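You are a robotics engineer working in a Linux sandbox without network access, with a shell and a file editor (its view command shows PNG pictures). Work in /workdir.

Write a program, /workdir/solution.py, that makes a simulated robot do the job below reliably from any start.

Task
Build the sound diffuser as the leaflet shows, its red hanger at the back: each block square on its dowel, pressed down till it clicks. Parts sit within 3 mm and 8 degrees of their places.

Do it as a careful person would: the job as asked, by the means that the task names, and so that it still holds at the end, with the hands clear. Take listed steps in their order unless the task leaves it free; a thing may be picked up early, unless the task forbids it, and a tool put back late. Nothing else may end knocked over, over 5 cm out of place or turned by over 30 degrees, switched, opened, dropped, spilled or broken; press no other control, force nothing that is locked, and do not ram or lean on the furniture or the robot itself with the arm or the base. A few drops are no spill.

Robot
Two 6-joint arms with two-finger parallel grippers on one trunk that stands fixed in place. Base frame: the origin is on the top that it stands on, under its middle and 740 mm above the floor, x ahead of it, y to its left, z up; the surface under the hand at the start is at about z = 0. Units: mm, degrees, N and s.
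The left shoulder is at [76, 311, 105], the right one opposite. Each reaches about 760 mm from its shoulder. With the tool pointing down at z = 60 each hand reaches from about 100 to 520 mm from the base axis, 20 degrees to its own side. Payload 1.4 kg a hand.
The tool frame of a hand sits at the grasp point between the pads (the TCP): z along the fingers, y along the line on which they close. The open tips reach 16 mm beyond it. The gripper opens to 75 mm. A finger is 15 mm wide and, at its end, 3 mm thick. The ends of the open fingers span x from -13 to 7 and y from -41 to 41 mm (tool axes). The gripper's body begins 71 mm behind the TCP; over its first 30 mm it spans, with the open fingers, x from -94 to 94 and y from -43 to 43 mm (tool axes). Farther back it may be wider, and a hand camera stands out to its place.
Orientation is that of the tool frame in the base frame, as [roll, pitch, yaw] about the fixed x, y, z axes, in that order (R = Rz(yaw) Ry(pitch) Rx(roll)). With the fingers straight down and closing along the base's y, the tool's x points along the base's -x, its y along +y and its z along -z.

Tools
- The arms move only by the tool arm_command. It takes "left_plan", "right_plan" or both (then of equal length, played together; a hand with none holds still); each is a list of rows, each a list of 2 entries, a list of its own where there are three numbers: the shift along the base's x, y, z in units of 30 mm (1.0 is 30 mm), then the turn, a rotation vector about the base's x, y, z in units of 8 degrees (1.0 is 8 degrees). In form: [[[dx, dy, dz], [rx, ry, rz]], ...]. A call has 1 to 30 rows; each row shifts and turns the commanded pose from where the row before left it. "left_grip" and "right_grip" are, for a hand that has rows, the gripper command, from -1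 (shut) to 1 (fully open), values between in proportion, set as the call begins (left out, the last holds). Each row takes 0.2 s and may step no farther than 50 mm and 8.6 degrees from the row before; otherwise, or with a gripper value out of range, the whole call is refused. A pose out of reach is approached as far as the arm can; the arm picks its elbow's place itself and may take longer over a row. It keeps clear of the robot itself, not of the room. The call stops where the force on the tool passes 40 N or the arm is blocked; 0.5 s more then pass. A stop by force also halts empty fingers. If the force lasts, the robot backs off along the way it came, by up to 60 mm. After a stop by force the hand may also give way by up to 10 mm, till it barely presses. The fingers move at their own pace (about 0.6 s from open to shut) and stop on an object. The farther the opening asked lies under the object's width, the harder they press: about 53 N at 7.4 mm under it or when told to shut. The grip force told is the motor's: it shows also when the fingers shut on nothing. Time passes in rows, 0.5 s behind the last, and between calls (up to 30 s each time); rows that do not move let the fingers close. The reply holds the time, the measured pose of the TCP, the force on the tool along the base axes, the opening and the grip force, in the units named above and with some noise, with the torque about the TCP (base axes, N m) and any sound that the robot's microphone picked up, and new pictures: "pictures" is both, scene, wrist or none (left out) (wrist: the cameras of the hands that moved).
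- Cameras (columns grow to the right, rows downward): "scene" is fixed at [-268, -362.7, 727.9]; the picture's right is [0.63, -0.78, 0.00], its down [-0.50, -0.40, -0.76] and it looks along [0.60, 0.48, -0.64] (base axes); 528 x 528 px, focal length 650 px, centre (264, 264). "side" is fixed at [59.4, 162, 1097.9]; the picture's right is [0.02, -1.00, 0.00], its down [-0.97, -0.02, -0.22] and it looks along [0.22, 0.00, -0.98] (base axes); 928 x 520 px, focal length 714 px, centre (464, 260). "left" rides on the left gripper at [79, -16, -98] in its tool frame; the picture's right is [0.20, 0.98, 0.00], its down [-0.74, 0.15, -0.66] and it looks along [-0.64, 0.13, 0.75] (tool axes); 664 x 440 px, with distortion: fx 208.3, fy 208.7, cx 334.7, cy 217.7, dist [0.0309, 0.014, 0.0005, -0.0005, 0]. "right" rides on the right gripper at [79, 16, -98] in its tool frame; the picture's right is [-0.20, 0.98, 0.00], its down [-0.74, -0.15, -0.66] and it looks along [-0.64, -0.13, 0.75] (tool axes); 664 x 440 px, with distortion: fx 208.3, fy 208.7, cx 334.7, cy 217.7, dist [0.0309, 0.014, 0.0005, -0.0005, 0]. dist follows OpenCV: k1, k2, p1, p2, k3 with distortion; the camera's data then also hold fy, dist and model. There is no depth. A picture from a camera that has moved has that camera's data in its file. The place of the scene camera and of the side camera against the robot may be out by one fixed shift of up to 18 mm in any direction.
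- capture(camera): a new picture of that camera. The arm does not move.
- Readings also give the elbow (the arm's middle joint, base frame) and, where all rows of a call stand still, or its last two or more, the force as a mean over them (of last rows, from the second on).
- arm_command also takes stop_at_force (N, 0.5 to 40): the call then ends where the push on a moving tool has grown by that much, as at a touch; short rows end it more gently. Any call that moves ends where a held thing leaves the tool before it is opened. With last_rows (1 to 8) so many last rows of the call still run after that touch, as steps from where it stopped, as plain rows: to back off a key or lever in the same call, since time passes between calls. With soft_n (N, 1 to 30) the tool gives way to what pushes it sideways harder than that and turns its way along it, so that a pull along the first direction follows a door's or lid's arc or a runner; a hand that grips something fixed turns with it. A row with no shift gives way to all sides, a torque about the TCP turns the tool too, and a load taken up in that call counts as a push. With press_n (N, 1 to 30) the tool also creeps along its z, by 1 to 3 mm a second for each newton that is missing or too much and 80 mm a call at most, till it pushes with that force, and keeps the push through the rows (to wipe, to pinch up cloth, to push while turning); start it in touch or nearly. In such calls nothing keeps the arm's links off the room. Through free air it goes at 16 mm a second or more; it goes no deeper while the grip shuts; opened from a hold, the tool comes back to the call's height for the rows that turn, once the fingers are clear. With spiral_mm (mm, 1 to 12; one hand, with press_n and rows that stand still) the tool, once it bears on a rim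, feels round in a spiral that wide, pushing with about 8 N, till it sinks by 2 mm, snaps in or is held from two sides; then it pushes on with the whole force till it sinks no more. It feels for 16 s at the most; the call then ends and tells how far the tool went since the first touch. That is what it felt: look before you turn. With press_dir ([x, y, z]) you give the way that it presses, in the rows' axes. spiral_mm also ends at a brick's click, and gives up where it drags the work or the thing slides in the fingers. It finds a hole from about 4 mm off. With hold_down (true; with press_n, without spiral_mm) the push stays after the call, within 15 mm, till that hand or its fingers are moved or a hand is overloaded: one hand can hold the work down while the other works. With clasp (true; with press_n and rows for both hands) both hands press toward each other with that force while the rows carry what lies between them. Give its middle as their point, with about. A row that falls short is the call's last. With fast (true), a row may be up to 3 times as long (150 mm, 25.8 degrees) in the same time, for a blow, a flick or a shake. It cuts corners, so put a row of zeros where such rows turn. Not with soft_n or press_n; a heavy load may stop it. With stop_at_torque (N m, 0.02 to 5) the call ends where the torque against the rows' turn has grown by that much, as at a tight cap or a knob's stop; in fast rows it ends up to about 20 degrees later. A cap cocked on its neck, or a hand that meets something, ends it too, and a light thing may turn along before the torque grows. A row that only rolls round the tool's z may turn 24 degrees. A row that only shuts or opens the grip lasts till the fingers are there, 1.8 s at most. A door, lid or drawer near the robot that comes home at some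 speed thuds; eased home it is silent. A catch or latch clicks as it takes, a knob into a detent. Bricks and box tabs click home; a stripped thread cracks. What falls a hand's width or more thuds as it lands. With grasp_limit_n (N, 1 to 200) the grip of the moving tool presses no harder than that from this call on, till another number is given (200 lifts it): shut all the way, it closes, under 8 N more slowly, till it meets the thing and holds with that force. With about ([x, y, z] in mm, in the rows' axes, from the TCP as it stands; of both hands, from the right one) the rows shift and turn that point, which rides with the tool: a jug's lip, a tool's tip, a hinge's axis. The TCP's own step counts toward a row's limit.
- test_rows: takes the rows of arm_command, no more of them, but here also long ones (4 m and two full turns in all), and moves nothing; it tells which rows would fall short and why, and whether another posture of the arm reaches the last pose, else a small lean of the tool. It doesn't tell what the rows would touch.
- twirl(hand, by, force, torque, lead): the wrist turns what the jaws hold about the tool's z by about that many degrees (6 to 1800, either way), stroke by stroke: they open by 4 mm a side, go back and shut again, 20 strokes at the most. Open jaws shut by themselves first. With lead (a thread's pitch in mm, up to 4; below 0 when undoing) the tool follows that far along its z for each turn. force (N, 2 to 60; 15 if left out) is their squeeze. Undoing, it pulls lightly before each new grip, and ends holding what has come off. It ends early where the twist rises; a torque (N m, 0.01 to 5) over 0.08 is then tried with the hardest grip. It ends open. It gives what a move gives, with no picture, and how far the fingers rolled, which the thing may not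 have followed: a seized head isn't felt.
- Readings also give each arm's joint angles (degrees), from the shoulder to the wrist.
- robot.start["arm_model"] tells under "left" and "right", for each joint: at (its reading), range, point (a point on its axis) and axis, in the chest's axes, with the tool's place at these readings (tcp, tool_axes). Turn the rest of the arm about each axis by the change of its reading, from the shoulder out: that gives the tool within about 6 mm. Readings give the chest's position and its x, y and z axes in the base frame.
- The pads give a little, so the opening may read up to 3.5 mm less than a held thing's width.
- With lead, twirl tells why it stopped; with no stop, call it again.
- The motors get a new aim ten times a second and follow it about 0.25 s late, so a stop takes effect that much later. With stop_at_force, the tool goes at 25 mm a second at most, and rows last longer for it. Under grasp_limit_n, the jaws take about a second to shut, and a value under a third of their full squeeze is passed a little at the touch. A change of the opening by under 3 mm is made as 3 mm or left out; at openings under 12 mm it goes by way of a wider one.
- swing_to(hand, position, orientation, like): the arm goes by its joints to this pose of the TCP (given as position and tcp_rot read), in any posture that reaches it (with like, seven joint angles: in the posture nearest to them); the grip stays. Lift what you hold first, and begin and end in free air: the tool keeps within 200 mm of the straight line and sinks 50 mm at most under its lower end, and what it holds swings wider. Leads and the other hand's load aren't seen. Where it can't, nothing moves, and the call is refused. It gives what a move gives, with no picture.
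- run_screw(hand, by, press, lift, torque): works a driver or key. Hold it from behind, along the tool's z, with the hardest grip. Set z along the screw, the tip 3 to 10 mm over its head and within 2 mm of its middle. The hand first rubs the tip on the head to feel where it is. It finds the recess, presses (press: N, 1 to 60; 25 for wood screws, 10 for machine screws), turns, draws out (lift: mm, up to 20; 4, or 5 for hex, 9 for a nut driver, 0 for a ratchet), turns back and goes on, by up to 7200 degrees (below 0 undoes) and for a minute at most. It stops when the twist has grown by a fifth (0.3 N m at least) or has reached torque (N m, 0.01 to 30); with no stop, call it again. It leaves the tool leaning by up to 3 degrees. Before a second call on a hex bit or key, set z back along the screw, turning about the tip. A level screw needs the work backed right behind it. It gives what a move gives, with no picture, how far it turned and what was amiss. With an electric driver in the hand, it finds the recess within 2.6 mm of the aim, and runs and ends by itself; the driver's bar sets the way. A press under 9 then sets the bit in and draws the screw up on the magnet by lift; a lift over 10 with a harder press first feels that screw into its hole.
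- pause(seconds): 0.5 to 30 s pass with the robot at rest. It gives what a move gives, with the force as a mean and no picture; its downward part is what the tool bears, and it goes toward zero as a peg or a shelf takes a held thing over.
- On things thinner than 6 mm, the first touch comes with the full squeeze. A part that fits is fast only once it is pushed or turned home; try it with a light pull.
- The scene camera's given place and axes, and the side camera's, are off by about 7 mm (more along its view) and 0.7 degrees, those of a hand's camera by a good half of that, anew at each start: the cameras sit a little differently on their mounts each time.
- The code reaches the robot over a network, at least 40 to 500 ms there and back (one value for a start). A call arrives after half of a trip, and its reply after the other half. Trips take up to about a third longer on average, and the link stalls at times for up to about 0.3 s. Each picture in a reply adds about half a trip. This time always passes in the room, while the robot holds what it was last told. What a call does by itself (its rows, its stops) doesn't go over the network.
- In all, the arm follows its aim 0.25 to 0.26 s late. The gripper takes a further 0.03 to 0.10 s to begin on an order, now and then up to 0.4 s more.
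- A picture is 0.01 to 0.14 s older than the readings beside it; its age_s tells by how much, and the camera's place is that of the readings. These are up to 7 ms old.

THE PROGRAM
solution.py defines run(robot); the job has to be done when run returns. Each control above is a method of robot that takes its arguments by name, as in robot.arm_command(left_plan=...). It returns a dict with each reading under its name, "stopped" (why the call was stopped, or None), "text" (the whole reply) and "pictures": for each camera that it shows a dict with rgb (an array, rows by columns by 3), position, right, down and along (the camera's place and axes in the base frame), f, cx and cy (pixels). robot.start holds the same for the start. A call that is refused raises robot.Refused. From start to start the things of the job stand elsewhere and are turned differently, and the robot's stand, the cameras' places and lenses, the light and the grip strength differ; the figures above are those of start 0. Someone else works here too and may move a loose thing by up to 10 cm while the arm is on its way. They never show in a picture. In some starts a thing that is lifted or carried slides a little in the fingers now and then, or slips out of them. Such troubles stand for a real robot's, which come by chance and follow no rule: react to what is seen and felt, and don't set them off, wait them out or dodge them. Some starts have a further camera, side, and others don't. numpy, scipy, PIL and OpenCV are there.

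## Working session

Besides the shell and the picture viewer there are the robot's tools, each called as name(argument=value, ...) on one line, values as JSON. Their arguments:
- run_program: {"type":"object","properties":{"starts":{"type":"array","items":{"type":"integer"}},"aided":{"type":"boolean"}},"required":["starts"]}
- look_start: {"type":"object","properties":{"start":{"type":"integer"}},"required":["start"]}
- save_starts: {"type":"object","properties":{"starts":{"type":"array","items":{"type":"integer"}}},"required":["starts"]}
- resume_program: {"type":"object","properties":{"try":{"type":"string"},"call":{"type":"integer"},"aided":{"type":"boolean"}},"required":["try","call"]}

Start 0 reads:
clock: 0.0
left_position: [262.9, 472.2, 113.5]
left_tcp_rot: [179.9, -0.8, -179.0]
left_wrist_force: [-0.1, 0.1, 0.7]
left_ft_torque: [0.01, -0.01, 0.01]
left_gripper_width: 74.9
left_grasp_force: 0.0
left_joint angles: [-34.7, 6.9, 0.0, 100.1, 73.6, 90.5, -33.7]
left_elbow: [102.0, 328.8, 367.2]
right_position: [398.4, -295.7, 121.6]
right_tcp_rot: [179.6, -1.1, -179.5]
right_wrist_force: [0.2, -0.3, 0.0]
right_ft_torque: [-0.02, 0.02, 0.03]
right_gripper_width: 74.9
right_grasp_force: 0.1
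right_joint angles: [0.5, 25.9, 0.0, 73.6, 81.6, 89.6, 0.0]
right_elbow: [196.0, -299.1, 341.9]
chest position: [-0.1, -0.1, 105.1]
chest axes: [[1.0, 0.0, 0.0], [0.0, 1.0, 0.0], [0.0, 0.0, 1.0]]
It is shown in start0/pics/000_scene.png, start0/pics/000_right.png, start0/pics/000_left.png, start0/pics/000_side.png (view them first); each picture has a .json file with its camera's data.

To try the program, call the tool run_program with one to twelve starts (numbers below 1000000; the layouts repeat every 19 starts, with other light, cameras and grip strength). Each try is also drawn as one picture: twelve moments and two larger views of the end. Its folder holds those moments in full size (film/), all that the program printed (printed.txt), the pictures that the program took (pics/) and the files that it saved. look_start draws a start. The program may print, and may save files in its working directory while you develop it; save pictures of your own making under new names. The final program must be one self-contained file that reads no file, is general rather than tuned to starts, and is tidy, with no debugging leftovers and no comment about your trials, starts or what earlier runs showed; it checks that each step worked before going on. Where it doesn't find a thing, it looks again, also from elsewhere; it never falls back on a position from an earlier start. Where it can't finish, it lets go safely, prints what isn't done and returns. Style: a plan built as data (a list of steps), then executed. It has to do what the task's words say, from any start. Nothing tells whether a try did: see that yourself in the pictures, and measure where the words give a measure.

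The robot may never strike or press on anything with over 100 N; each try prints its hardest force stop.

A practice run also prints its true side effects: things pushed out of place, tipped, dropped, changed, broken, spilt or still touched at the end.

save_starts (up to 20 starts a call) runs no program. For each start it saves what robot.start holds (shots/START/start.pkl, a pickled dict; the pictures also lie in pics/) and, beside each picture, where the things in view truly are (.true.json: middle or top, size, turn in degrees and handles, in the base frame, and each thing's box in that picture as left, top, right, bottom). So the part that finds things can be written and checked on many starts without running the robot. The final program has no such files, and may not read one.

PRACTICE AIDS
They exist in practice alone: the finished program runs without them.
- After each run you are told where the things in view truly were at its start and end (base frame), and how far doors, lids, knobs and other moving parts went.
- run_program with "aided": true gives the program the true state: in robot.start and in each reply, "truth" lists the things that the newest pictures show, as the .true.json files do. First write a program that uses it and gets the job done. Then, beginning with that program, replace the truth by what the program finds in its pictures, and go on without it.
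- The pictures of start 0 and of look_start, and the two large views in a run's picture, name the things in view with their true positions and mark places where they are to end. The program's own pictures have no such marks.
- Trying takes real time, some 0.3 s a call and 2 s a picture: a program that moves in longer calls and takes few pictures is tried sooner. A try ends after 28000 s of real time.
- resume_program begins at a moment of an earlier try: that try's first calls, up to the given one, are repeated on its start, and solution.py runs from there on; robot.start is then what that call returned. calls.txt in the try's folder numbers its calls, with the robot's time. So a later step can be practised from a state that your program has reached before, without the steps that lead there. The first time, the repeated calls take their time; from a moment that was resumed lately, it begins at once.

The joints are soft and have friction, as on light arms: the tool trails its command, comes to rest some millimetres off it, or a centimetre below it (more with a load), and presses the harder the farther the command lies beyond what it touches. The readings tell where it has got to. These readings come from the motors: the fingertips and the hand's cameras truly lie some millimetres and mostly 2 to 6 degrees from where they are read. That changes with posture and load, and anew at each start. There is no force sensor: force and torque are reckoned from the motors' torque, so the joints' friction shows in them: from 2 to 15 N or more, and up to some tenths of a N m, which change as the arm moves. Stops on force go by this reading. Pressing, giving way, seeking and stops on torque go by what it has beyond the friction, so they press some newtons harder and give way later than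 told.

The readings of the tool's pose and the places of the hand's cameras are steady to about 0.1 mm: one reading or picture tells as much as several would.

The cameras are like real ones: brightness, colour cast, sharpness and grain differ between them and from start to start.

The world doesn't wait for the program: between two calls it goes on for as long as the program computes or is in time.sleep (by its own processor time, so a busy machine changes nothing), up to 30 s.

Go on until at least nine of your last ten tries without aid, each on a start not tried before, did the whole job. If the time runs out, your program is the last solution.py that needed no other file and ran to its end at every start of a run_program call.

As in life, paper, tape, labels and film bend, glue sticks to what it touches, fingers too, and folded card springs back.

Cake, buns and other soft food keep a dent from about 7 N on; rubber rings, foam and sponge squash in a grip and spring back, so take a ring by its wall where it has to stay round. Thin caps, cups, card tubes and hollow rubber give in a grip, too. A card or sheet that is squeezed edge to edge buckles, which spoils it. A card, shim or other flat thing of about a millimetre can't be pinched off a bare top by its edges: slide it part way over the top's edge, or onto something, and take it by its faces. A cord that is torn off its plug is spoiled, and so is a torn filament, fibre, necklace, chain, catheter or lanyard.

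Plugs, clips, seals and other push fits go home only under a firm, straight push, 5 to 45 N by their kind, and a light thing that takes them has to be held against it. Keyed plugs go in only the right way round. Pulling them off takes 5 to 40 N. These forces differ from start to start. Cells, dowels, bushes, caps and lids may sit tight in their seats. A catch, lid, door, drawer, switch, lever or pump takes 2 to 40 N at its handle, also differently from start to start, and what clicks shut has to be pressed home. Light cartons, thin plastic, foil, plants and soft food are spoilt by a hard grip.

```bash
cd /workdir; ls -laR . | head -50; cat start0/pics/*.json; nproc; free -g; python3 -c "import cv2,scipy,numpy;print(cv2.__version__,scipy.__version__,numpy.__version__)"; pip list 2>/dev/null
```

```text
.:
total 16
drwxr-xr-x  4 agent agent 4096 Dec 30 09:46 .
drwxr-xr-x 22 root  root  4096 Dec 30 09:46 ..
drwxr-xr-x  2 agent agent 4096 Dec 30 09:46 pics
drwxr-xr-x  3 agent agent 4096 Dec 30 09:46 start0

./pics:
total 8
drwxr-xr-x 2 agent agent 4096 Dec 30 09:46 .
drwxr-xr-x 4 agent agent 4096 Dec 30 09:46 ..

./start0:
total 12
drwxr-xr-x 3 agent agent 4096 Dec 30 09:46 .
drwxr-xr-x 4 agent agent 4096 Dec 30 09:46 ..
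drwxr-xr-x 2 agent agent 4096 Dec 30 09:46 pics

./start0/pics:
total 1824
drwxr-xr-x 2 agent agent   4096 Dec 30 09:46 .
drwxr-xr-x 3 agent agent   4096 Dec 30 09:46 ..
-rw-r--r-- 1 agent agent    272 Jan  1  1970 000_left.json
-rw-r--r-- 1 agent agent 394093 Jan  1  1970 000_left.png
-rw-r--r-- 1 agent agent    272 Jan  1  1970 000_right.json
-rw-r--r-- 1 agent agent 348138 Jan  1  1970 000_right.png
-rw-r--r-- 1 agent agent    195 Jan  1  1970 000_scene.json
-rw-r--r-- 1 agent agent 423382 Jan  1  1970 000_scene.png
-rw-r--r-- 1 agent agent    194 Jan  1  1970 000_side.json
-rw-r--r-- 1 agent agent 669817 Jan  1  1970 000_side.png
{"position": [186.3, 454.4, 212.4], "right": [-0.2195, 0.9756, 0.0062], "down": [0.7455, 0.1636, 0.6461], "along": [0.6293, 0.1464, -0.7632], "f": 208.3, "cx": 334.7, "cy": 217.7, "fy": 208.7, "dist": [0.0309, 0.014, 0.0005, -0.0005, 0], "model": "radial", "age_s": 0.108}{"position": [322.3, -280.7, 221.2], "right": [0.194, 0.981, 0.0037], "down": [0.7536, -0.1515, 0.6396], "along": [0.6281, -0.1212, -0.7687], "f": 208.3, "cx": 334.7, "cy": 217.7, "fy": 208.7, "dist": [0.0309, 0.014, 0.0005, -0.0005, 0], "model": "radial", "age_s": 0.093}{"position": [-268.0, -362.7, 727.9], "right": [0.6263, -0.7796, 0.0], "down": [-0.5022, -0.4035, -0.7648], "along": [0.5963, 0.479, -0.6442], "f": 650.5, "cx": 264.0, "cy": 264.0, "age_s": 0.09}{"position": [59.4, 162.0, 1097.9], "right": [0.0177, -0.9998, 0.0], "down": [-0.975, -0.0173, -0.2214], "along": [0.2214, 0.0039, -0.9752], "f": 714.3, "cx": 464.0, "cy": 260.0, "age_s": 0.101}2
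               total        used        free      shared  buff/cache   available
Mem:               3           0           3           0           0           3
Swap:              0           0           0
4.12.0 1.16.1 2.3.5
```

View /workdir/start0/pics/000_scene.png

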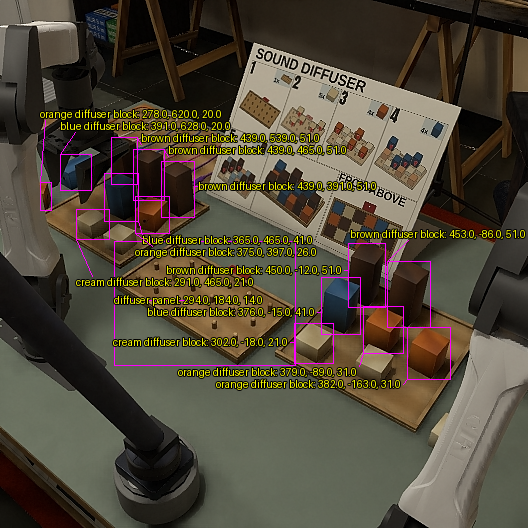

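View /workdir/start0/pics/000_side.png

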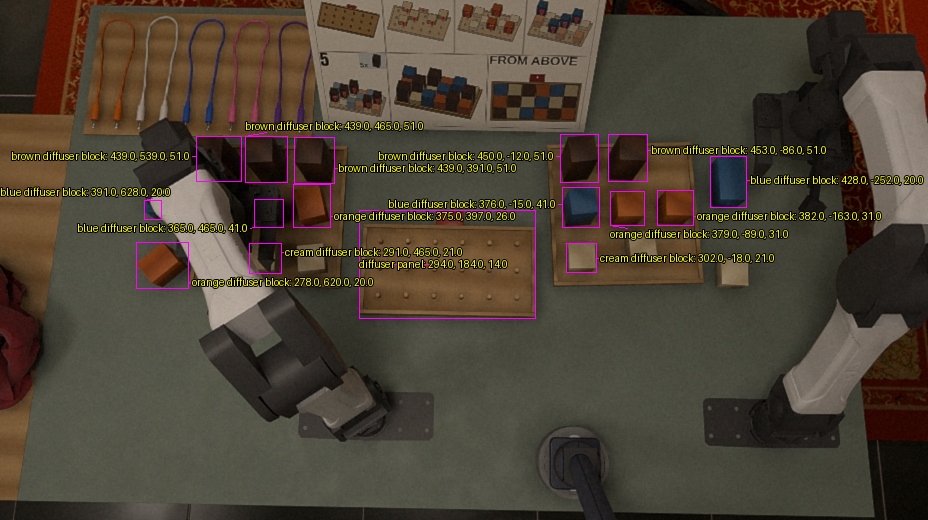

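View /workdir/start0/pics/000_left.png

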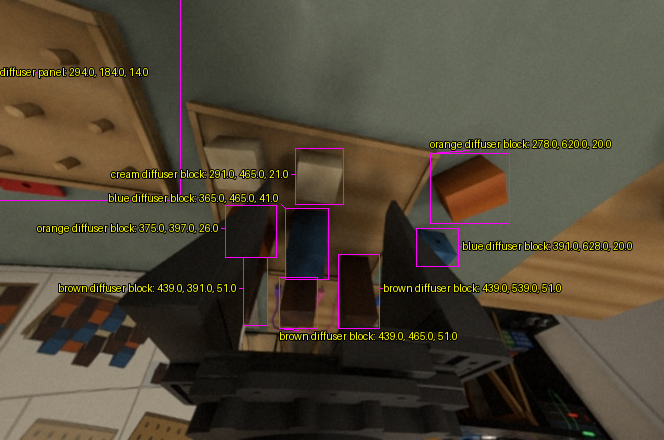

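View /workdir/start0/pics/000_right.png

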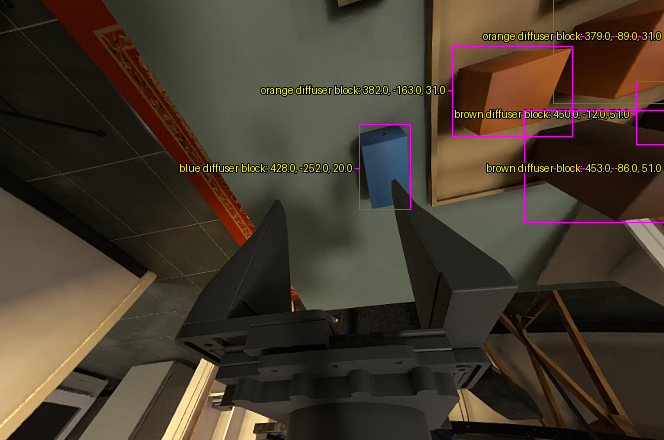

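save_starts(starts=[0,1,2,3,4,5,6,7,8,9,10,11,12,13,14,15,16,17,18,19])

```text
shots/0: start.pkl, pics/000_scene.true.json, pics/000_right.true.json, pics/000_left.true.json, pics/000_side.true.json
shots/1: start.pkl, pics/000_scene.true.json, pics/000_right.true.json, pics/000_left.true.json, pics/000_side.true.json
shots/2: start.pkl, pics/000_scene.true.json, pics/000_right.true.json, pics/000_left.true.json, pics/000_side.true.json
shots/3: start.pkl, pics/000_scene.true.json, pics/000_right.true.json, pics/000_left.true.json, pics/000_side.true.json
shots/4: start.pkl, pics/000_scene.true.json, pics/000_right.true.json, pics/000_left.true.json, pics/000_side.true.json
shots/5: start.pkl, pics/000_scene.true.json, pics/000_right.true.json, pics/000_left.true.json, pics/000_side.true.json
shots/6: start.pkl, pics/000_scene.true.json, pics/000_right.true.json, pics/000_left.true.json, pics/000_side.true.json
shots/7: start.pkl, pics/000_scene.true.json, pics/000_right.true.json, pics/000_left.true.json, pics/000_side.true.json
shots/8: start.pkl, pics/000_scene.true.json, pics/000_right.true.json, pics/000_left.true.json, pics/000_side.true.json
shots/9: start.pkl, pics/000_scene.true.json, pics/000_right.true.json, pics/000_left.true.json, pics/000_side.true.json
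shots/10: start.pkl, pics/000_scene.true.json, pics/000_right.true.json, pics/000_left.true.json, pics/000_side.true.json
shots/11: start.pkl, pics/000_scene.true.json, pics/000_right.true.json, pics/000_left.true.json, pics/000_side.true.json
shots/12: start.pkl, pics/000_scene.true.json, pics/000_right.true.json, pics/000_left.true.json, pics/000_side.true.json
shots/13: start.pkl, pics/000_scene.true.json, pics/000_right.true.json, pics/000_left.true.json, pics/000_side.true.json
shots/14: start.pkl, pics/000_scene.true.json, pics/000_right.true.json, pics/000_left.true.json, pics/000_side.true.json
shots/15: start.pkl, pics/000_scene.true.json, pics/000_right.true.json, pics/000_left.true.json, pics/000_side.true.json
shots/16: start.pkl, pics/000_scene.true.json, pics/000_right.true.json, pics/000_left.true.json, pics/000_side.true.json
shots/17: start.pkl, pics/000_scene.true.json, pics/000_right.true.json, pics/000_left.true.json, pics/000_side.true.json
shots/18: start.pkl, pics/000_scene.true.json, pics/000_right.true.json, pics/000_left.true.json, pics/000_side.true.json
shots/19: start.pkl, pics/000_scene.true.json, pics/000_right.true.json, pics/000_left.true.json, pics/000_side.true.json
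```

```bash
cd /workdir; ls -R shots/0 shots/1; cat shots/0/pics/000_side.true.json; python3 -c "
import pickle
s=pickle.load(open('shots/0/start.pkl','rb'))
for k,v in s.items():
    if k=='pictures':
        for c,p in v.items(): print(c,{a:(b.shape if hasattr(b,'shape') else b) for a,b in p.items()})
    else: print(k,':',v)
"
```

```text
shots/0:
pics
start.pkl

shots/0/pics:
000_left.json
000_left.png
000_left.true.json
000_right.json
000_right.png
000_right.true.json
000_scene.json
000_scene.png
000_scene.true.json
000_side.json
000_side.png
000_side.true.json

shots/1:
pics
start.pkl

shots/1/pics:
000_left.json
000_left.png
000_left.true.json
000_right.json
000_right.png
000_right.true.json
000_scene.json
000_scene.png
000_scene.true.json
000_side.json
000_side.png
000_side.true.json
{"time_s": 0.0, "things": [{"name": "diffuser panel", "centre": [294.0, 184.0, 14.0], "size": [266.0, 168.0, 28.0], "yaw": -90.0, "tilt": 0, "foot_top_z": [0.0, 28.0], "box": [359, 210, 535, 318]}, {"name": "brown diffuser block", "centre": [439.0, 539.0, 51.0], "size": [40.0, 40.0, 90.0], "yaw": -88.0, "tilt": 0, "foot_top_z": [6.0, 96.0], "box": [196, 136, 241, 181]}, {"name": "brown diffuser block", "centre": [450.0, -12.0, 51.0], "size": [40.0, 40.0, 90.0], "yaw": -82.0, "tilt": 0, "foot_top_z": [6.0, 96.0], "box": [560, 134, 598, 182]}, {"name": "brown diffuser block", "centre": [439.0, 465.0, 51.0], "size": [40.0, 40.0, 90.0], "yaw": -86.0, "tilt": 0, "foot_top_z": [6.0, 96.0], "box": [245, 136, 287, 182]}, {"name": "brown diffuser block", "centre": [453.0, -86.0, 51.0], "size": [40.0, 40.0, 90.0], "yaw": -92.0, "tilt": 0, "foot_top_z": [6.0, 96.0], "box": [608, 134, 647, 181]}, {"name": "brown diffuser block", "centre": [439.0, 391.0, 51.0], "size": [40.0, 40.0, 90.0], "yaw":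 -93.0, "tilt": 0, "foot_top_z": [6.0, 96.0], "box": [294, 137, 334, 183]}, {"name": "blue diffuser block", "centre": [428.0, -252.0, 20.0], "size": [40.0, 40.0, 70.0], "yaw": 0.0, "tilt": 90, "foot_top_z": [0.0, 40.0], "box": [710, 156, 746, 207]}, {"name": "blue diffuser block", "centre": [391.0, 628.0, 20.0], "size": [40.0, 40.0, 70.0], "yaw": -3.0, "tilt": 90, "foot_top_z": [0.0, 40.0], "box": [144, 200, 161, 219]}, {"name": "blue diffuser block", "centre": [376.0, -15.0, 41.0], "size": [40.0, 40.0, 70.0], "yaw": -83.0, "tilt": 0, "foot_top_z": [6.0, 76.0], "box": [562, 187, 599, 227]}, {"name": "blue diffuser block", "centre": [365.0, 465.0, 41.0], "size": [40.0, 40.0, 70.0], "yaw": -86.0, "tilt": 0, "foot_top_z": [6.0, 76.0], "box": [254, 199, 283, 227]}, {"name": "orange diffuser block", "centre": [379.0, -89.0, 31.0], "size": [40.0, 40.0, 50.0], "yaw": -88.0, "tilt": 0, "foot_top_z": [6.0, 56.0], "box": [610, 191, 644, 225]}, {"name": "orange diffuser block", "centre": [375.0, 397.0, 26.0], "size": [40.0, 40.0, 50.0], "yaw": 7.0, "tilt": 90, "foot_top_z": [6.0, 46.0], "box": [293, 184, 330, 227]}, {"name": "orange diffuser block", "centre": [382.0, -163.0, 31.0], "size": [40.0, 40.0, 50.0], "yaw": -91.0, "tilt": 0, "foot_top_z": [6.0, 56.0], "box": [657, 190, 693, 225]}, {"name": "orange diffuser block", "centre": [278.0, 620.0, 20.0], "size": [40.0, 40.0, 50.0], "yaw": 133.0, "tilt": 90, "foot_top_z": [0.0, 40.0], "box": [136, 242, 188, 288]}, {"name": "cream diffuser block", "centre": [302.0, -18.0, 21.0], "size": [40.0, 40.0, 30.0], "yaw": -89.0, "tilt": 0, "foot_top_z": [6.0, 36.0], "box": [566, 243, 596, 272]}, {"name": "cream diffuser block", "centre": [291.0, 465.0, 21.0], "size": [40.0, 40.0, 30.0], "yaw": -90.0, "tilt": 0, "foot_top_z": [6.0, 36.0], "box":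 [249, 243, 281, 273]}]}stopped : None
text : clock: 0.0
left_position: [262.9, 472.2, 113.5]
left_tcp_rot: [179.9, -0.8, -179.0]
left_wrist_force: [-0.1, 0.1, 0.7]
left_ft_torque: [0.01, -0.01, 0.01]
left_gripper_width: 74.9
left_grasp_force: 0.0
left_joint angles: [-34.7, 6.9, 0.0, 100.1, 73.6, 90.5, -33.7]
left_elbow: [102.0, 328.8, 367.2]
right_position: [398.4, -295.7, 121.6]
right_tcp_rot: [179.6, -1.1, -179.5]
right_wrist_force: [0.2, -0.3, 0.0]
right_ft_torque: [-0.02, 0.02, 0.03]
right_gripper_width: 74.9
right_grasp_force: 0.1
right_joint angles: [0.5, 25.9, 0.0, 73.6, 81.6, 89.6, 0.0]
right_elbow: [196.0, -299.1, 341.9]
chest position: [-0.1, -0.1, 105.1]
chest axes: [[1.0, 0.0, 0.0], [0.0, 1.0, 0.0], [0.0, 0.0, 1.0]]
clock : 0.0
left_position : [262.9, 472.2, 113.5]
left_tcp_rot : [179.9, -0.8, -179.0]
left_wrist_force : [-0.1, 0.1, 0.7]
left_ft_torque : [0.01, -0.01, 0.01]
left_gripper_width : 74.9
left_grasp_force : 0.0
left_joint angles : [-34.7, 6.9, 0.0, 100.1, 73.6, 90.5, -33.7]
left_elbow : [102.0, 328.8, 367.2]
right_position : [398.4, -295.7, 121.6]
right_tcp_rot : [179.6, -1.1, -179.5]
right_wrist_force : [0.2, -0.3, 0.0]
right_ft_torque : [-0.02, 0.02, 0.03]
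right_gripper_width : 74.9
right_grasp_force : 0.1
right_joint angles : [0.5, 25.9, 0.0, 73.6, 81.6, 89.6, 0.0]
right_elbow : [196.0, -299.1, 341.9]
chest position : [-0.1, -0.1, 105.1]
chest axes : [[1.0, 0.0, 0.0], [0.0, 1.0, 0.0], [0.0, 0.0, 1.0]]
scene {'position': (3,), 'right': (3,), 'down': (3,), 'along': (3,), 'f': 650.5, 'cx': 264.0, 'cy': 264.0, 'age_s': 0.09, 'rgb': (528, 528, 3)}
right {'position': (3,), 'right': (3,), 'down': (3,), 'along': (3,), 'f': 208.3, 'cx': 334.7, 'cy': 217.7, 'fy': 208.7, 'dist': (5,), 'model': 'radial', 'age_s': 0.093, 'rgb': (440, 664, 3)}
left {'position': (3,), 'right': (3,), 'down': (3,), 'along': (3,), 'f': 208.3, 'cx': 334.7, 'cy': 217.7, 'fy': 208.7, 'dist': (5,), 'model': 'radial', 'age_s': 0.108, 'rgb': (440, 664, 3)}
side {'position': (3,), 'right': (3,), 'down': (3,), 'along': (3,), 'f': 714.3, 'cx': 464.0, 'cy': 260.0, 'age_s': 0.101, 'rgb': (520, 928, 3)}
arm_model : {'left': {'at': [-34.69, 6.86, 0.0, 100.07, 73.62, 90.54, -33.7], 'range': [[-148.0, 173.0], [-88.0, 118.0], [0.0, 0.0], [2.0, 175.0], [-88.0, 88.0], [2.0, 178.0], [-118.0, 118.0]], 'point': [[60.0, 300.0, -40.9], [76.5, 311.4, 0.0], [76.5, 311.4, 0.0], [102.4, 329.3, 262.1], [309.5, 472.7, 248.2], [341.3, 494.8, 173.8], [308.4, 472.4, 138.9]], 'axis': [[0.0, 0.0, -1.0], [-0.5692, 0.8222, 0.0], [0.0, 0.0, 0.0], [-0.5692, 0.8222, 0.0], [-0.5692, 0.8222, 0.0], [0.8222, 0.5691, -0.0096], [0.0133, -0.0024, 0.9999]], 'slides': [False, False, False, False, False, False, False], 'tcp': [262.7, 471.9, 8.5], 'tool_axes': [[-0.9998, -0.0173, 0.0132], [-0.0173, 0.9998, 0.0026], [-0.0133, 0.0024, -0.9999]]}, 'right': {'at': [0.51, 25.95, 0.0, 73.59, 81.59, 89.56, -0.03], 'range': [[-148.0, 173.0], [-88.0, 118.0], [0.0, 0.0], [2.0, 175.0], [-88.0, 88.0], [2.0, 178.0], [-118.0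, 118.0]], 'point': [[60.0, -300.0, -40.9], [80.0, -299.8, 0.0], [80.0, -299.8, 0.0], [195.5, -298.8, 237.4], [447.0, -296.5, 256.0], [485.1, -296.2, 181.3], [444.9, -296.3, 146.7]], 'axis': [[0.0, 0.0, 1.0], [-0.0089, 1.0, 0.0], [0.0, 0.0, 0.0], [-0.0089, 1.0, 0.0], [-0.0089, 1.0, 0.0], [-0.9998, -0.0089, 0.0196], [-0.0197, 0.0075, -0.9998]], 'slides': [False, False, False, False, False, False, False], 'tcp': [398.3, -295.7, 16.6], 'tool_axes': [[-0.9998, -0.0094, 0.0196], [-0.0093, 0.9999, 0.0077], [-0.0197, 0.0075, -0.9998]]}}
```

```bash
cd /workdir; mkdir -p tmp; cat > mont.py <<'E'
import sys,pickle,numpy as np,cv2
def mont(ims,cols):
    h=max(i.shape[0] for i in ims);w=max(i.shape[1] for i in ims)
    rows=(len(ims)+cols-1)//cols
    o=np.zeros((rows*h,cols*w,3),np.uint8)
    for k,i in enumerate(ims):
        o[k//cols*h:k//cols*h+i.shape[0],k%cols*w:k%cols*w+i.shape[1]]=i
    return o
E
python3 -c "
from mont import *
for g in range(2):
  ims=[]
  for s in range(g*10,g*10+10):
    st=pickle.load(open(f'shots/{s}/start.pkl','rb'))
    print(s,list(st['pictures']),st['left_position'],st['right_position'],st['chest position'],st['pictures']['scene']['position'],st['pictures']['scene']['f'],st['pictures']['scene']['rgb'].shape,st['pictures']['left']['f'])
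    i=st['pictures']['scene']['rgb'][:,:,::-1].copy();cv2.putText(i,str(s),(5,20),0,.7,(0,255,255),2);ims.append(i)
  cv2.imwrite(f'tmp/scene{g}.png',mont(ims,4))
"
```

```text
0 ['scene', 'right', 'left', 'side'] [262.9, 472.2, 113.5] [398.4, -295.7, 121.6] [-0.1, -0.1, 105.1] [-268.  -362.7  727.9] 650.5 (528, 528, 3) 208.3
1 ['scene', 'right', 'left', 'side'] [168.4, 536.2, 112.2] [398.3, -295.6, 122.0] [-0.0, 0.1, 105.0] [-259.8 -387.4  746.5] 628.8 (528, 528, 3) 208.3
2 ['scene', 'right', 'left', 'side'] [269.4, 464.3, 112.6] [397.7, -295.2, 122.0] [0.2, -0.1, 105.0] [806.5 753.1 724.3] 565.1 (528, 528, 3) 208.3
3 ['scene', 'right', 'left', 'side'] [256.6, 478.2, 113.9] [398.1, -294.5, 121.6] [0.1, 0.1, 104.9] [1055.8  105.6 1248. ] 625.6 (528, 528, 3) 208.3
4 ['scene', 'right', 'left', 'side'] [398.4, 294.1, 113.8] [398.5, -295.2, 121.5] [0.1, -0.1, 105.1] [-149.6  698.4  775.9] 507.3 (528, 528, 3) 208.3
5 ['scene', 'right', 'left', 'side'] [268.4, 465.5, 118.4] [398.2, -295.5, 122.2] [-0.1, -0.1, 105.0] [924.9 406.4 845.4] 447.1 (528, 528, 3) 208.3
6 ['scene', 'right', 'left', 'side'] [397.2, 294.5, 114.2] [398.0, -295.0, 122.4] [-0.1, -0.1, 104.9] [ -516.  -1415.   1583.1] 725.3 (528, 528, 3) 208.3
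7 ['scene', 'right', 'left', 'side'] [272.6, 459.9, 123.1] [397.6, -295.0, 122.3] [0.0, 0.0, 105.0] [905.   57.8 851.1] 434.7 (528, 528, 3) 208.3
8 ['scene', 'right', 'left', 'side'] [398.4, 295.0, 113.9] [397.5, -294.9, 121.9] [0.0, 0.1, 105.0] [755.4 479.3 896.2] 500.4 (528, 528, 3) 208.3
9 ['scene', 'right', 'left', 'side'] [397.9, 293.9, 114.1] [397.9, -294.5, 121.7] [-0.3, -0.1, 105.0] [-65.8  14.1 623. ] 219.1 (528, 528, 3) 208.3
10 ['scene', 'right', 'left', 'side'] [397.4, 294.3, 114.6] [397.8, -294.5, 122.0] [0.1, -0.2, 105.0] [-379.   843.9 1016.6] 688.4 (528, 528, 3) 208.3
11 ['scene', 'right', 'left', 'side'] [180.5, 530.9, 112.8] [398.5, -295.2, 122.4] [0.1, 0.1, 105.1] [ -10.5 -262.7  959.4] 577.3 (528, 528, 3) 208.3
12 ['scene', 'right', 'left', 'side'] [269.8, 464.8, 113.8] [397.4, -294.9, 121.9] [-0.0, 0.1, 105.0] [858.8 668.4 750.4] 565.7 (528, 528, 3) 208.3
13 ['scene', 'right', 'left', 'side'] [230.9, 500.4, 113.9] [398.4, -295.2, 122.0] [-0.2, 0.1, 105.0] [954.6 136.1 850.6] 451.7 (528, 528, 3) 208.3
14 ['scene', 'right', 'left', 'side'] [398.6, 294.8, 114.8] [398.8, -295.5, 122.1] [-0.0, -0.2, 105.0] [848.4 480.8 795.3] 470.2 (528, 528, 3) 208.3
15 ['scene', 'right', 'left', 'side'] [397.5, 294.2, 114.4] [397.9, -295.2, 121.5] [0.1, -0.0, 105.1] [-161.9  826.7 1145.8] 725.3 (528, 528, 3) 208.3
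16 ['scene', 'right', 'left', 'side'] [186.3, 528.1, 118.7] [396.7, -295.3, 126.7] [0.0, -0.1, 105.2] [571.2 900.5 745.9] 520.8 (528, 528, 3) 208.3
17 ['scene', 'right', 'left', 'side'] [291.9, 434.8, 115.6] [398.7, -295.2, 121.9] [-0.1, 0.1, 104.9] [ -83.4 -882.6  876.1] 725.3 (528, 528, 3) 208.3
18 ['scene', 'right', 'left', 'side'] [275.2, 458.0, 114.6] [397.5, -294.5, 122.6] [0.1, -0.1, 104.8] [854.8 677.8 738.1] 487.6 (528, 528, 3) 208.3
19 ['scene', 'right', 'left', 'side'] [262.5, 471.9, 113.3] [398.2, -295.8, 121.8] [0.3, 0.1, 104.8] [860.7 673.1 717.4] 489.3 (528, 528, 3) 208.3
```

View /workdir/tmp/scene0.png

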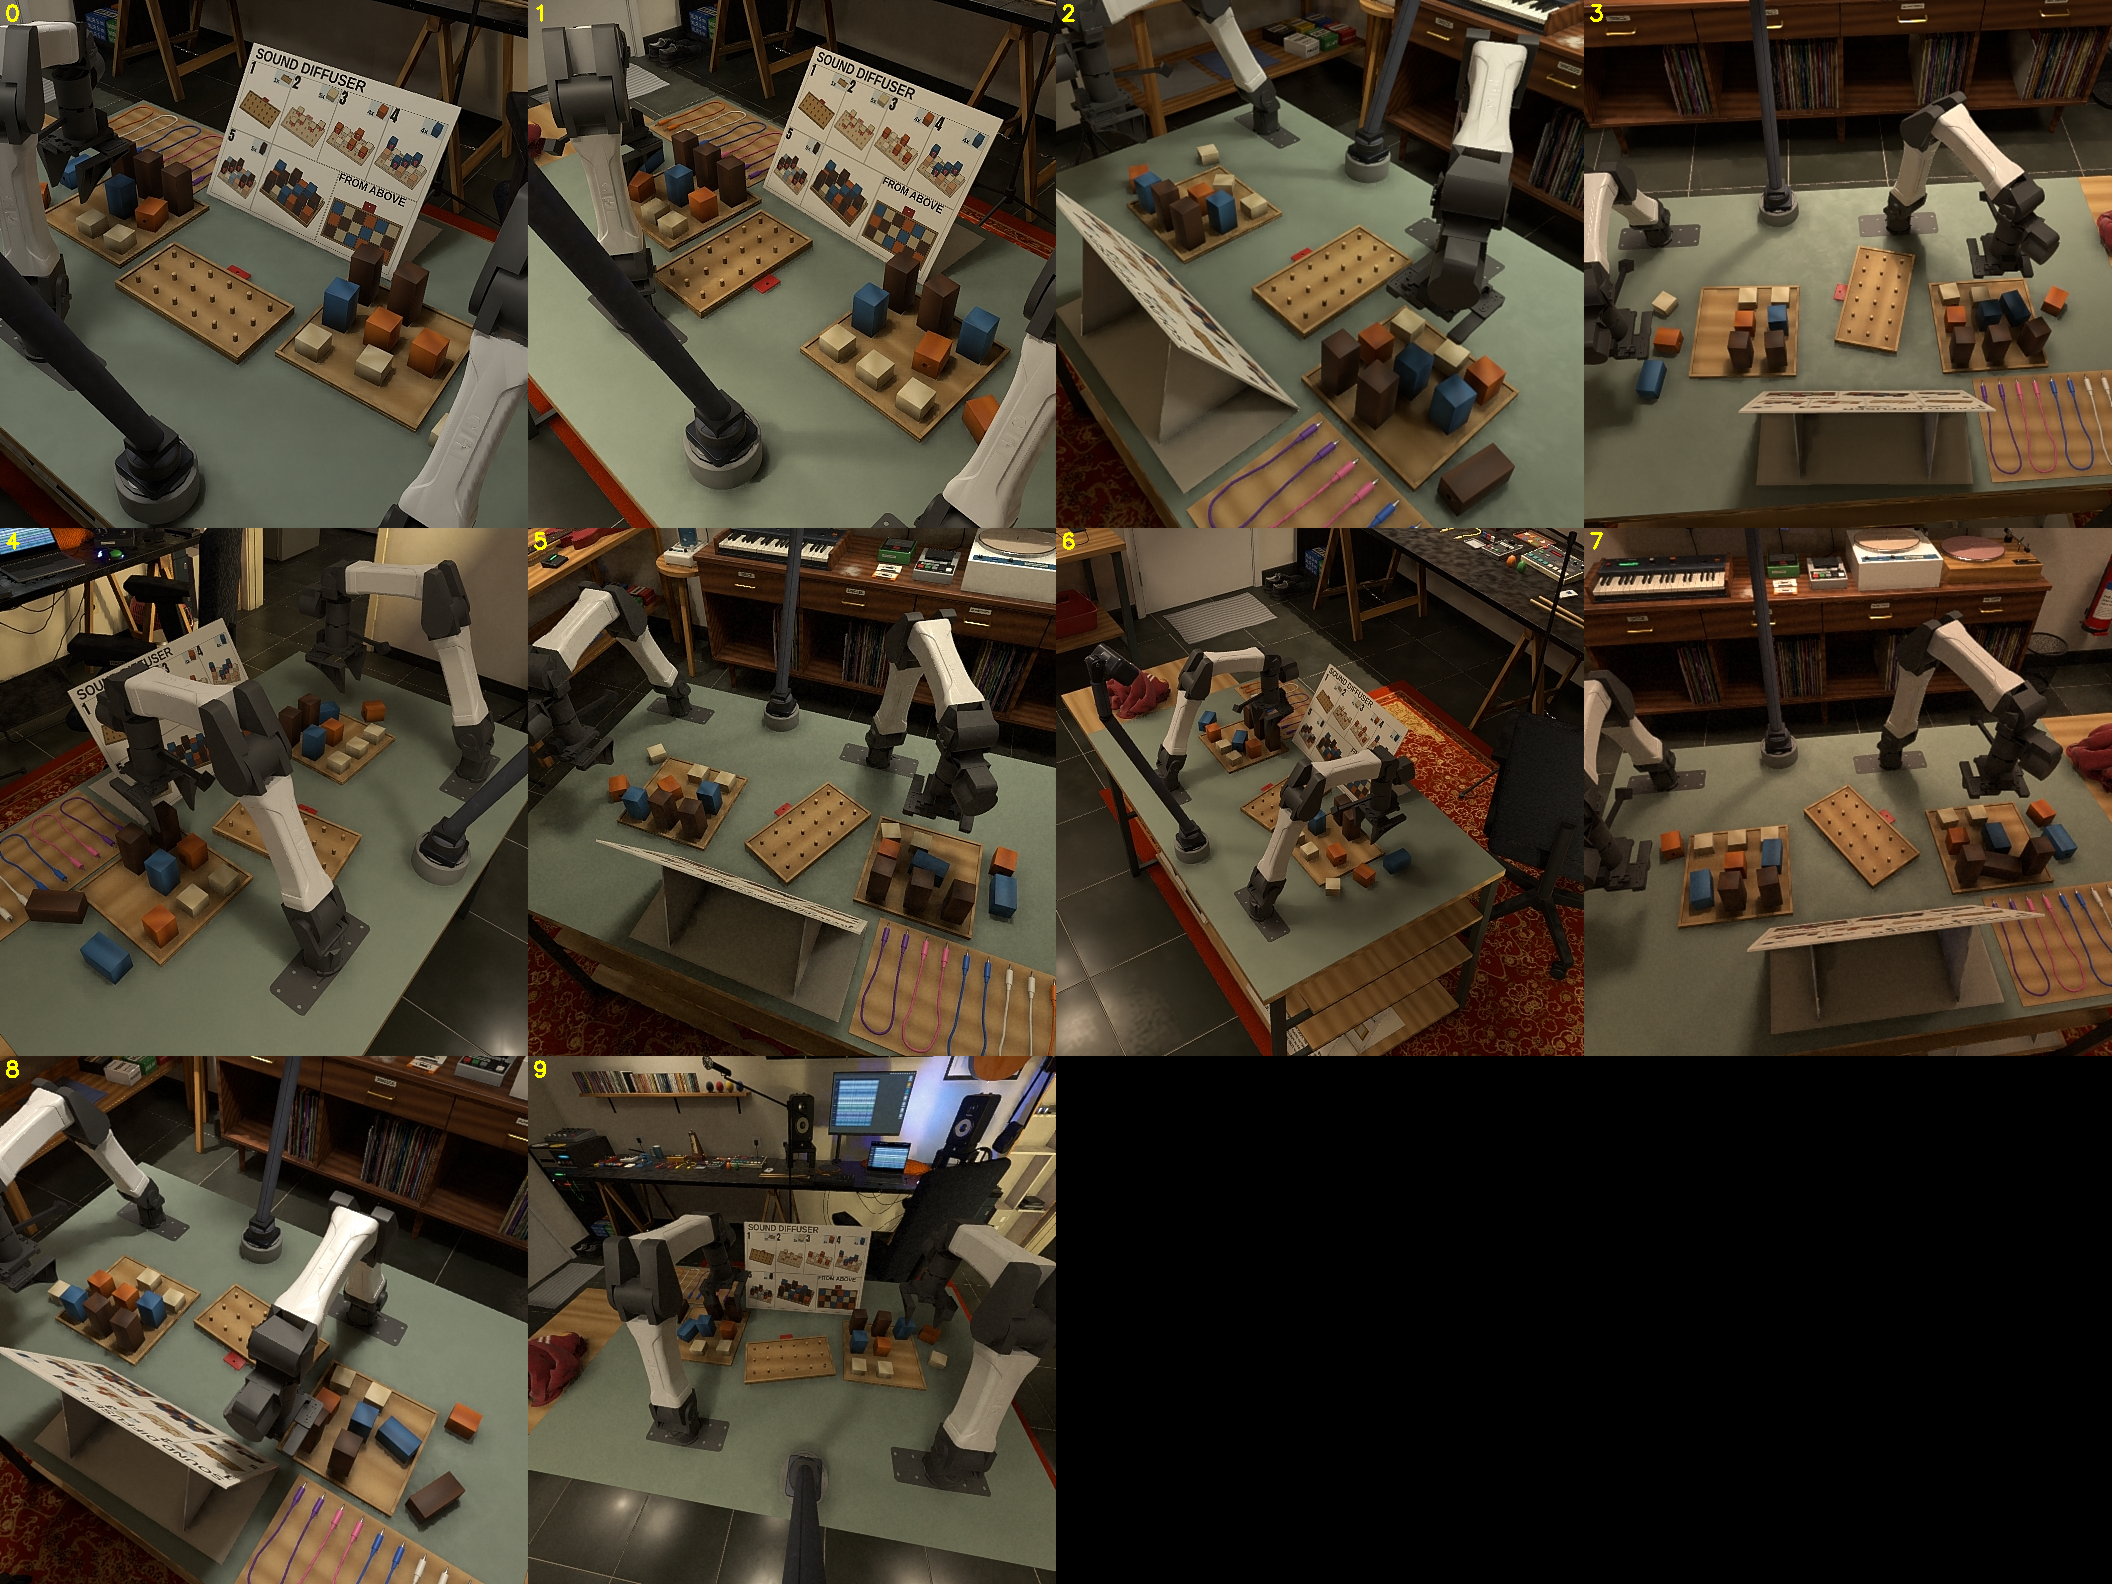

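```bash
cd /workdir; python3 -c "
from mont import *
for g in range(3):
  ims=[]
  for s in range(g*6+1,g*6+7):
    st=pickle.load(open(f'shots/{s}/start.pkl','rb'))
    p=st['pictures']['side'];print(s,p['position'],p['along'],p['f'],p['rgb'].shape)
    i=p['rgb'][:,:,::-1].copy();cv2.putText(i,str(s),(5,20),0,.7,(0,255,255),2);ims.append(i)
  cv2.imwrite(f'tmp/side{g}.png',mont(ims,2))
"
```

```text
1 [ 318.5  -16.4 1113.4] [-0.0942  0.0985 -0.9907] 518.6 (520, 928, 3)
2 [-132.3  427.9 1394.3] [ 0.3525 -0.2197 -0.9096] 714.3 (520, 928, 3)
3 [-103.8 -159.3 1406.5] [ 0.2877  0.1955 -0.9376] 714.3 (520, 928, 3)
4 [   8.3   77.  1095. ] [ 0.2738 -0.0291 -0.9613] 714.3 (520, 928, 3)
5 [-509.8 1051.5 1374.5] [ 0.4707 -0.5099 -0.72  ] 714.3 (520, 928, 3)
6 [ 332.9  433.2 1448.8] [-0.0224 -0.2507 -0.9678] 598.3 (520, 928, 3)
7 [  16.4  -64.6 1045.7] [ 0.2583  0.0915 -0.9617] 595.2 (520, 928, 3)
8 [-137.   285.9 1430.4] [ 0.3033 -0.1186 -0.9455] 714.3 (520, 928, 3)
9 [-151.6  609.7  868. ] [ 0.48   -0.4763 -0.7367] 615.0 (520, 928, 3)
10 [  69.2  261.3 1091.3] [ 0.1933 -0.2018 -0.9602] 580.3 (520, 928, 3)
11 [  59.   342.6 1100.7] [ 0.2521 -0.155  -0.9552] 593.6 (520, 928, 3)
12 [  70.7  289.9 1088.6] [ 0.2692 -0.1517 -0.9511] 714.3 (520, 928, 3)
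13 [ -38.3 -389.6  849. ] [ 0.3122  0.5302 -0.7883] 647.2 (520, 928, 3)
14 [-224.1  147.8 1373. ] [ 0.384  -0.0427 -0.9223] 714.3 (520, 928, 3)
15 [ -29.4 -113.2 1056.6] [ 0.3322  0.1207 -0.9355] 714.3 (520, 928, 3)
16 [  19.4  -25.1 1075.5] [ 0.261   0.117  -0.9582] 711.0 (520, 928, 3)
17 [  -1.2  -35.1 1055.9] [ 0.3283  0.073  -0.9417] 714.3 (520, 928, 3)
18 [  62.8   44.6 1097.7] [ 0.2015  0.0576 -0.9778] 687.7 (520, 928, 3)
```

View /workdir/tmp/side0.png

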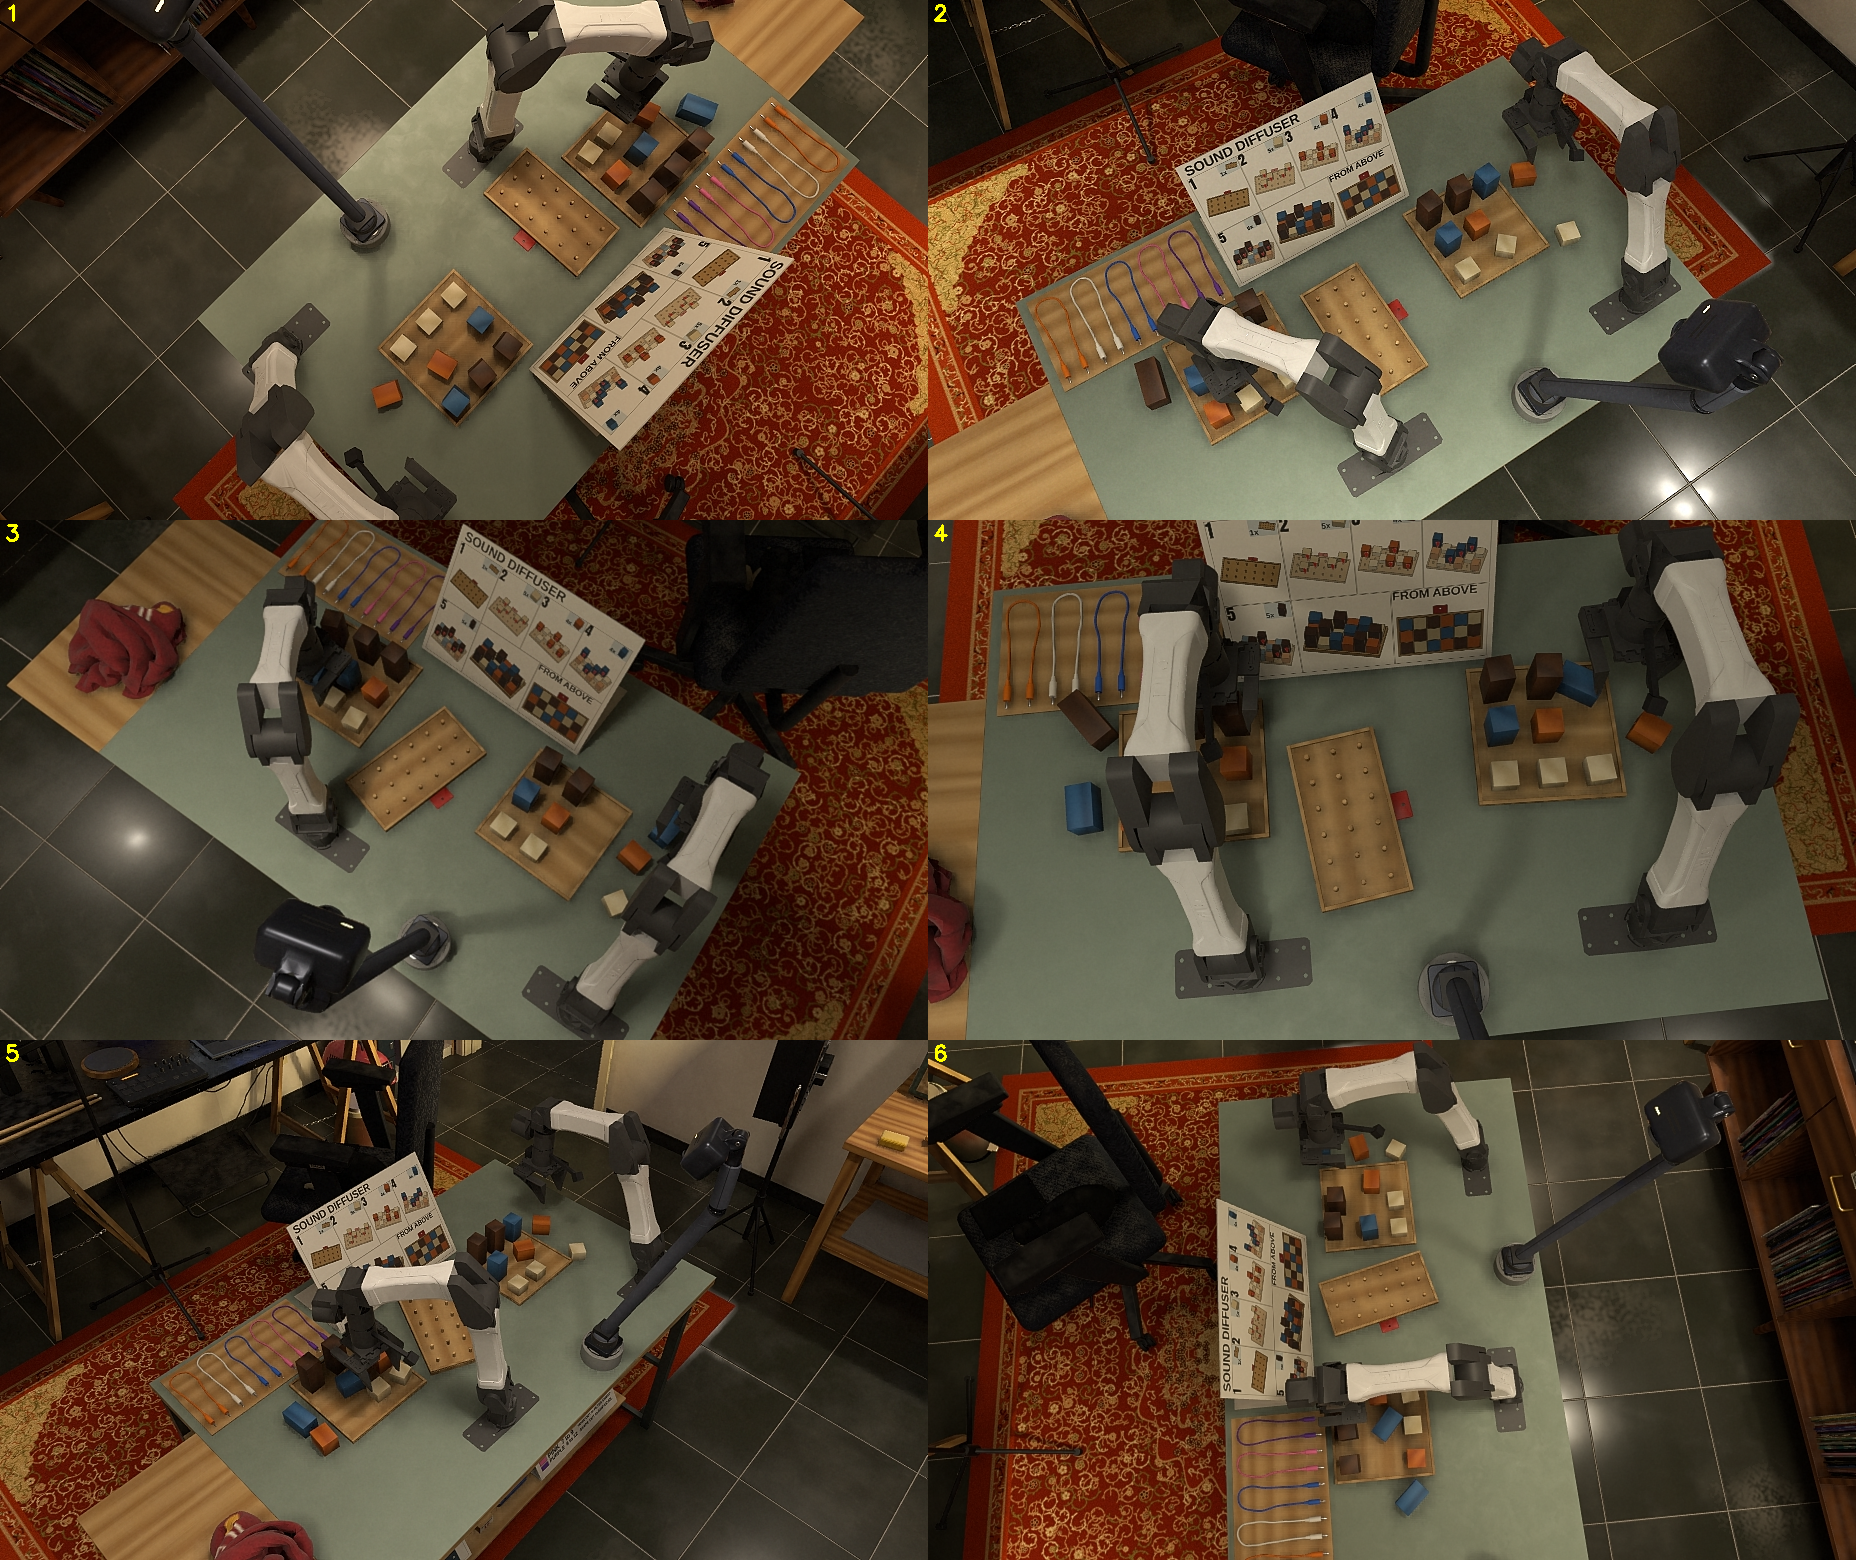

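look_start(start=4)

```text
clock: 0.0
left_position: [398.4, 294.1, 113.8]
left_tcp_rot: [-179.3, -0.6, -179.8]
left_wrist_force: [-1.3, 0.3, 0.9]
left_ft_torque: [-0.04, -0.01, -0.01]
left_gripper_width: 75.0
left_grasp_force: 0.0
left_joint angles: [0.5, 25.3, 0.0, 76.2, 79.1, 89.3, 0.8]
left_elbow: [193.0, 299.0, 343.9]
right_position: [398.5, -295.2, 121.5]
right_tcp_rot: [179.4, -1.1, 179.6]
right_wrist_force: [-0.4, 0.1, 0.5]
right_ft_torque: [0.01, -0.02, -0.01]
right_gripper_width: 75.0
right_grasp_force: 0.1
right_joint angles: [0.4, 25.9, 0.0, 73.6, 81.5, 89.4, 0.8]
right_elbow: [195.9, -299.0, 342.2]
chest position: [0.1, -0.1, 105.1]
chest axes: [[1.0, 0.0, 0.0], [0.0, 1.0, 0.0], [0.0, 0.0, 1.0]]
pictures: runs/002_start4/pics/000_scene.png, runs/002_start4/pics/000_right.png, runs/002_start4/pics/000_left.png, runs/002_start4/pics/000_side.png
```

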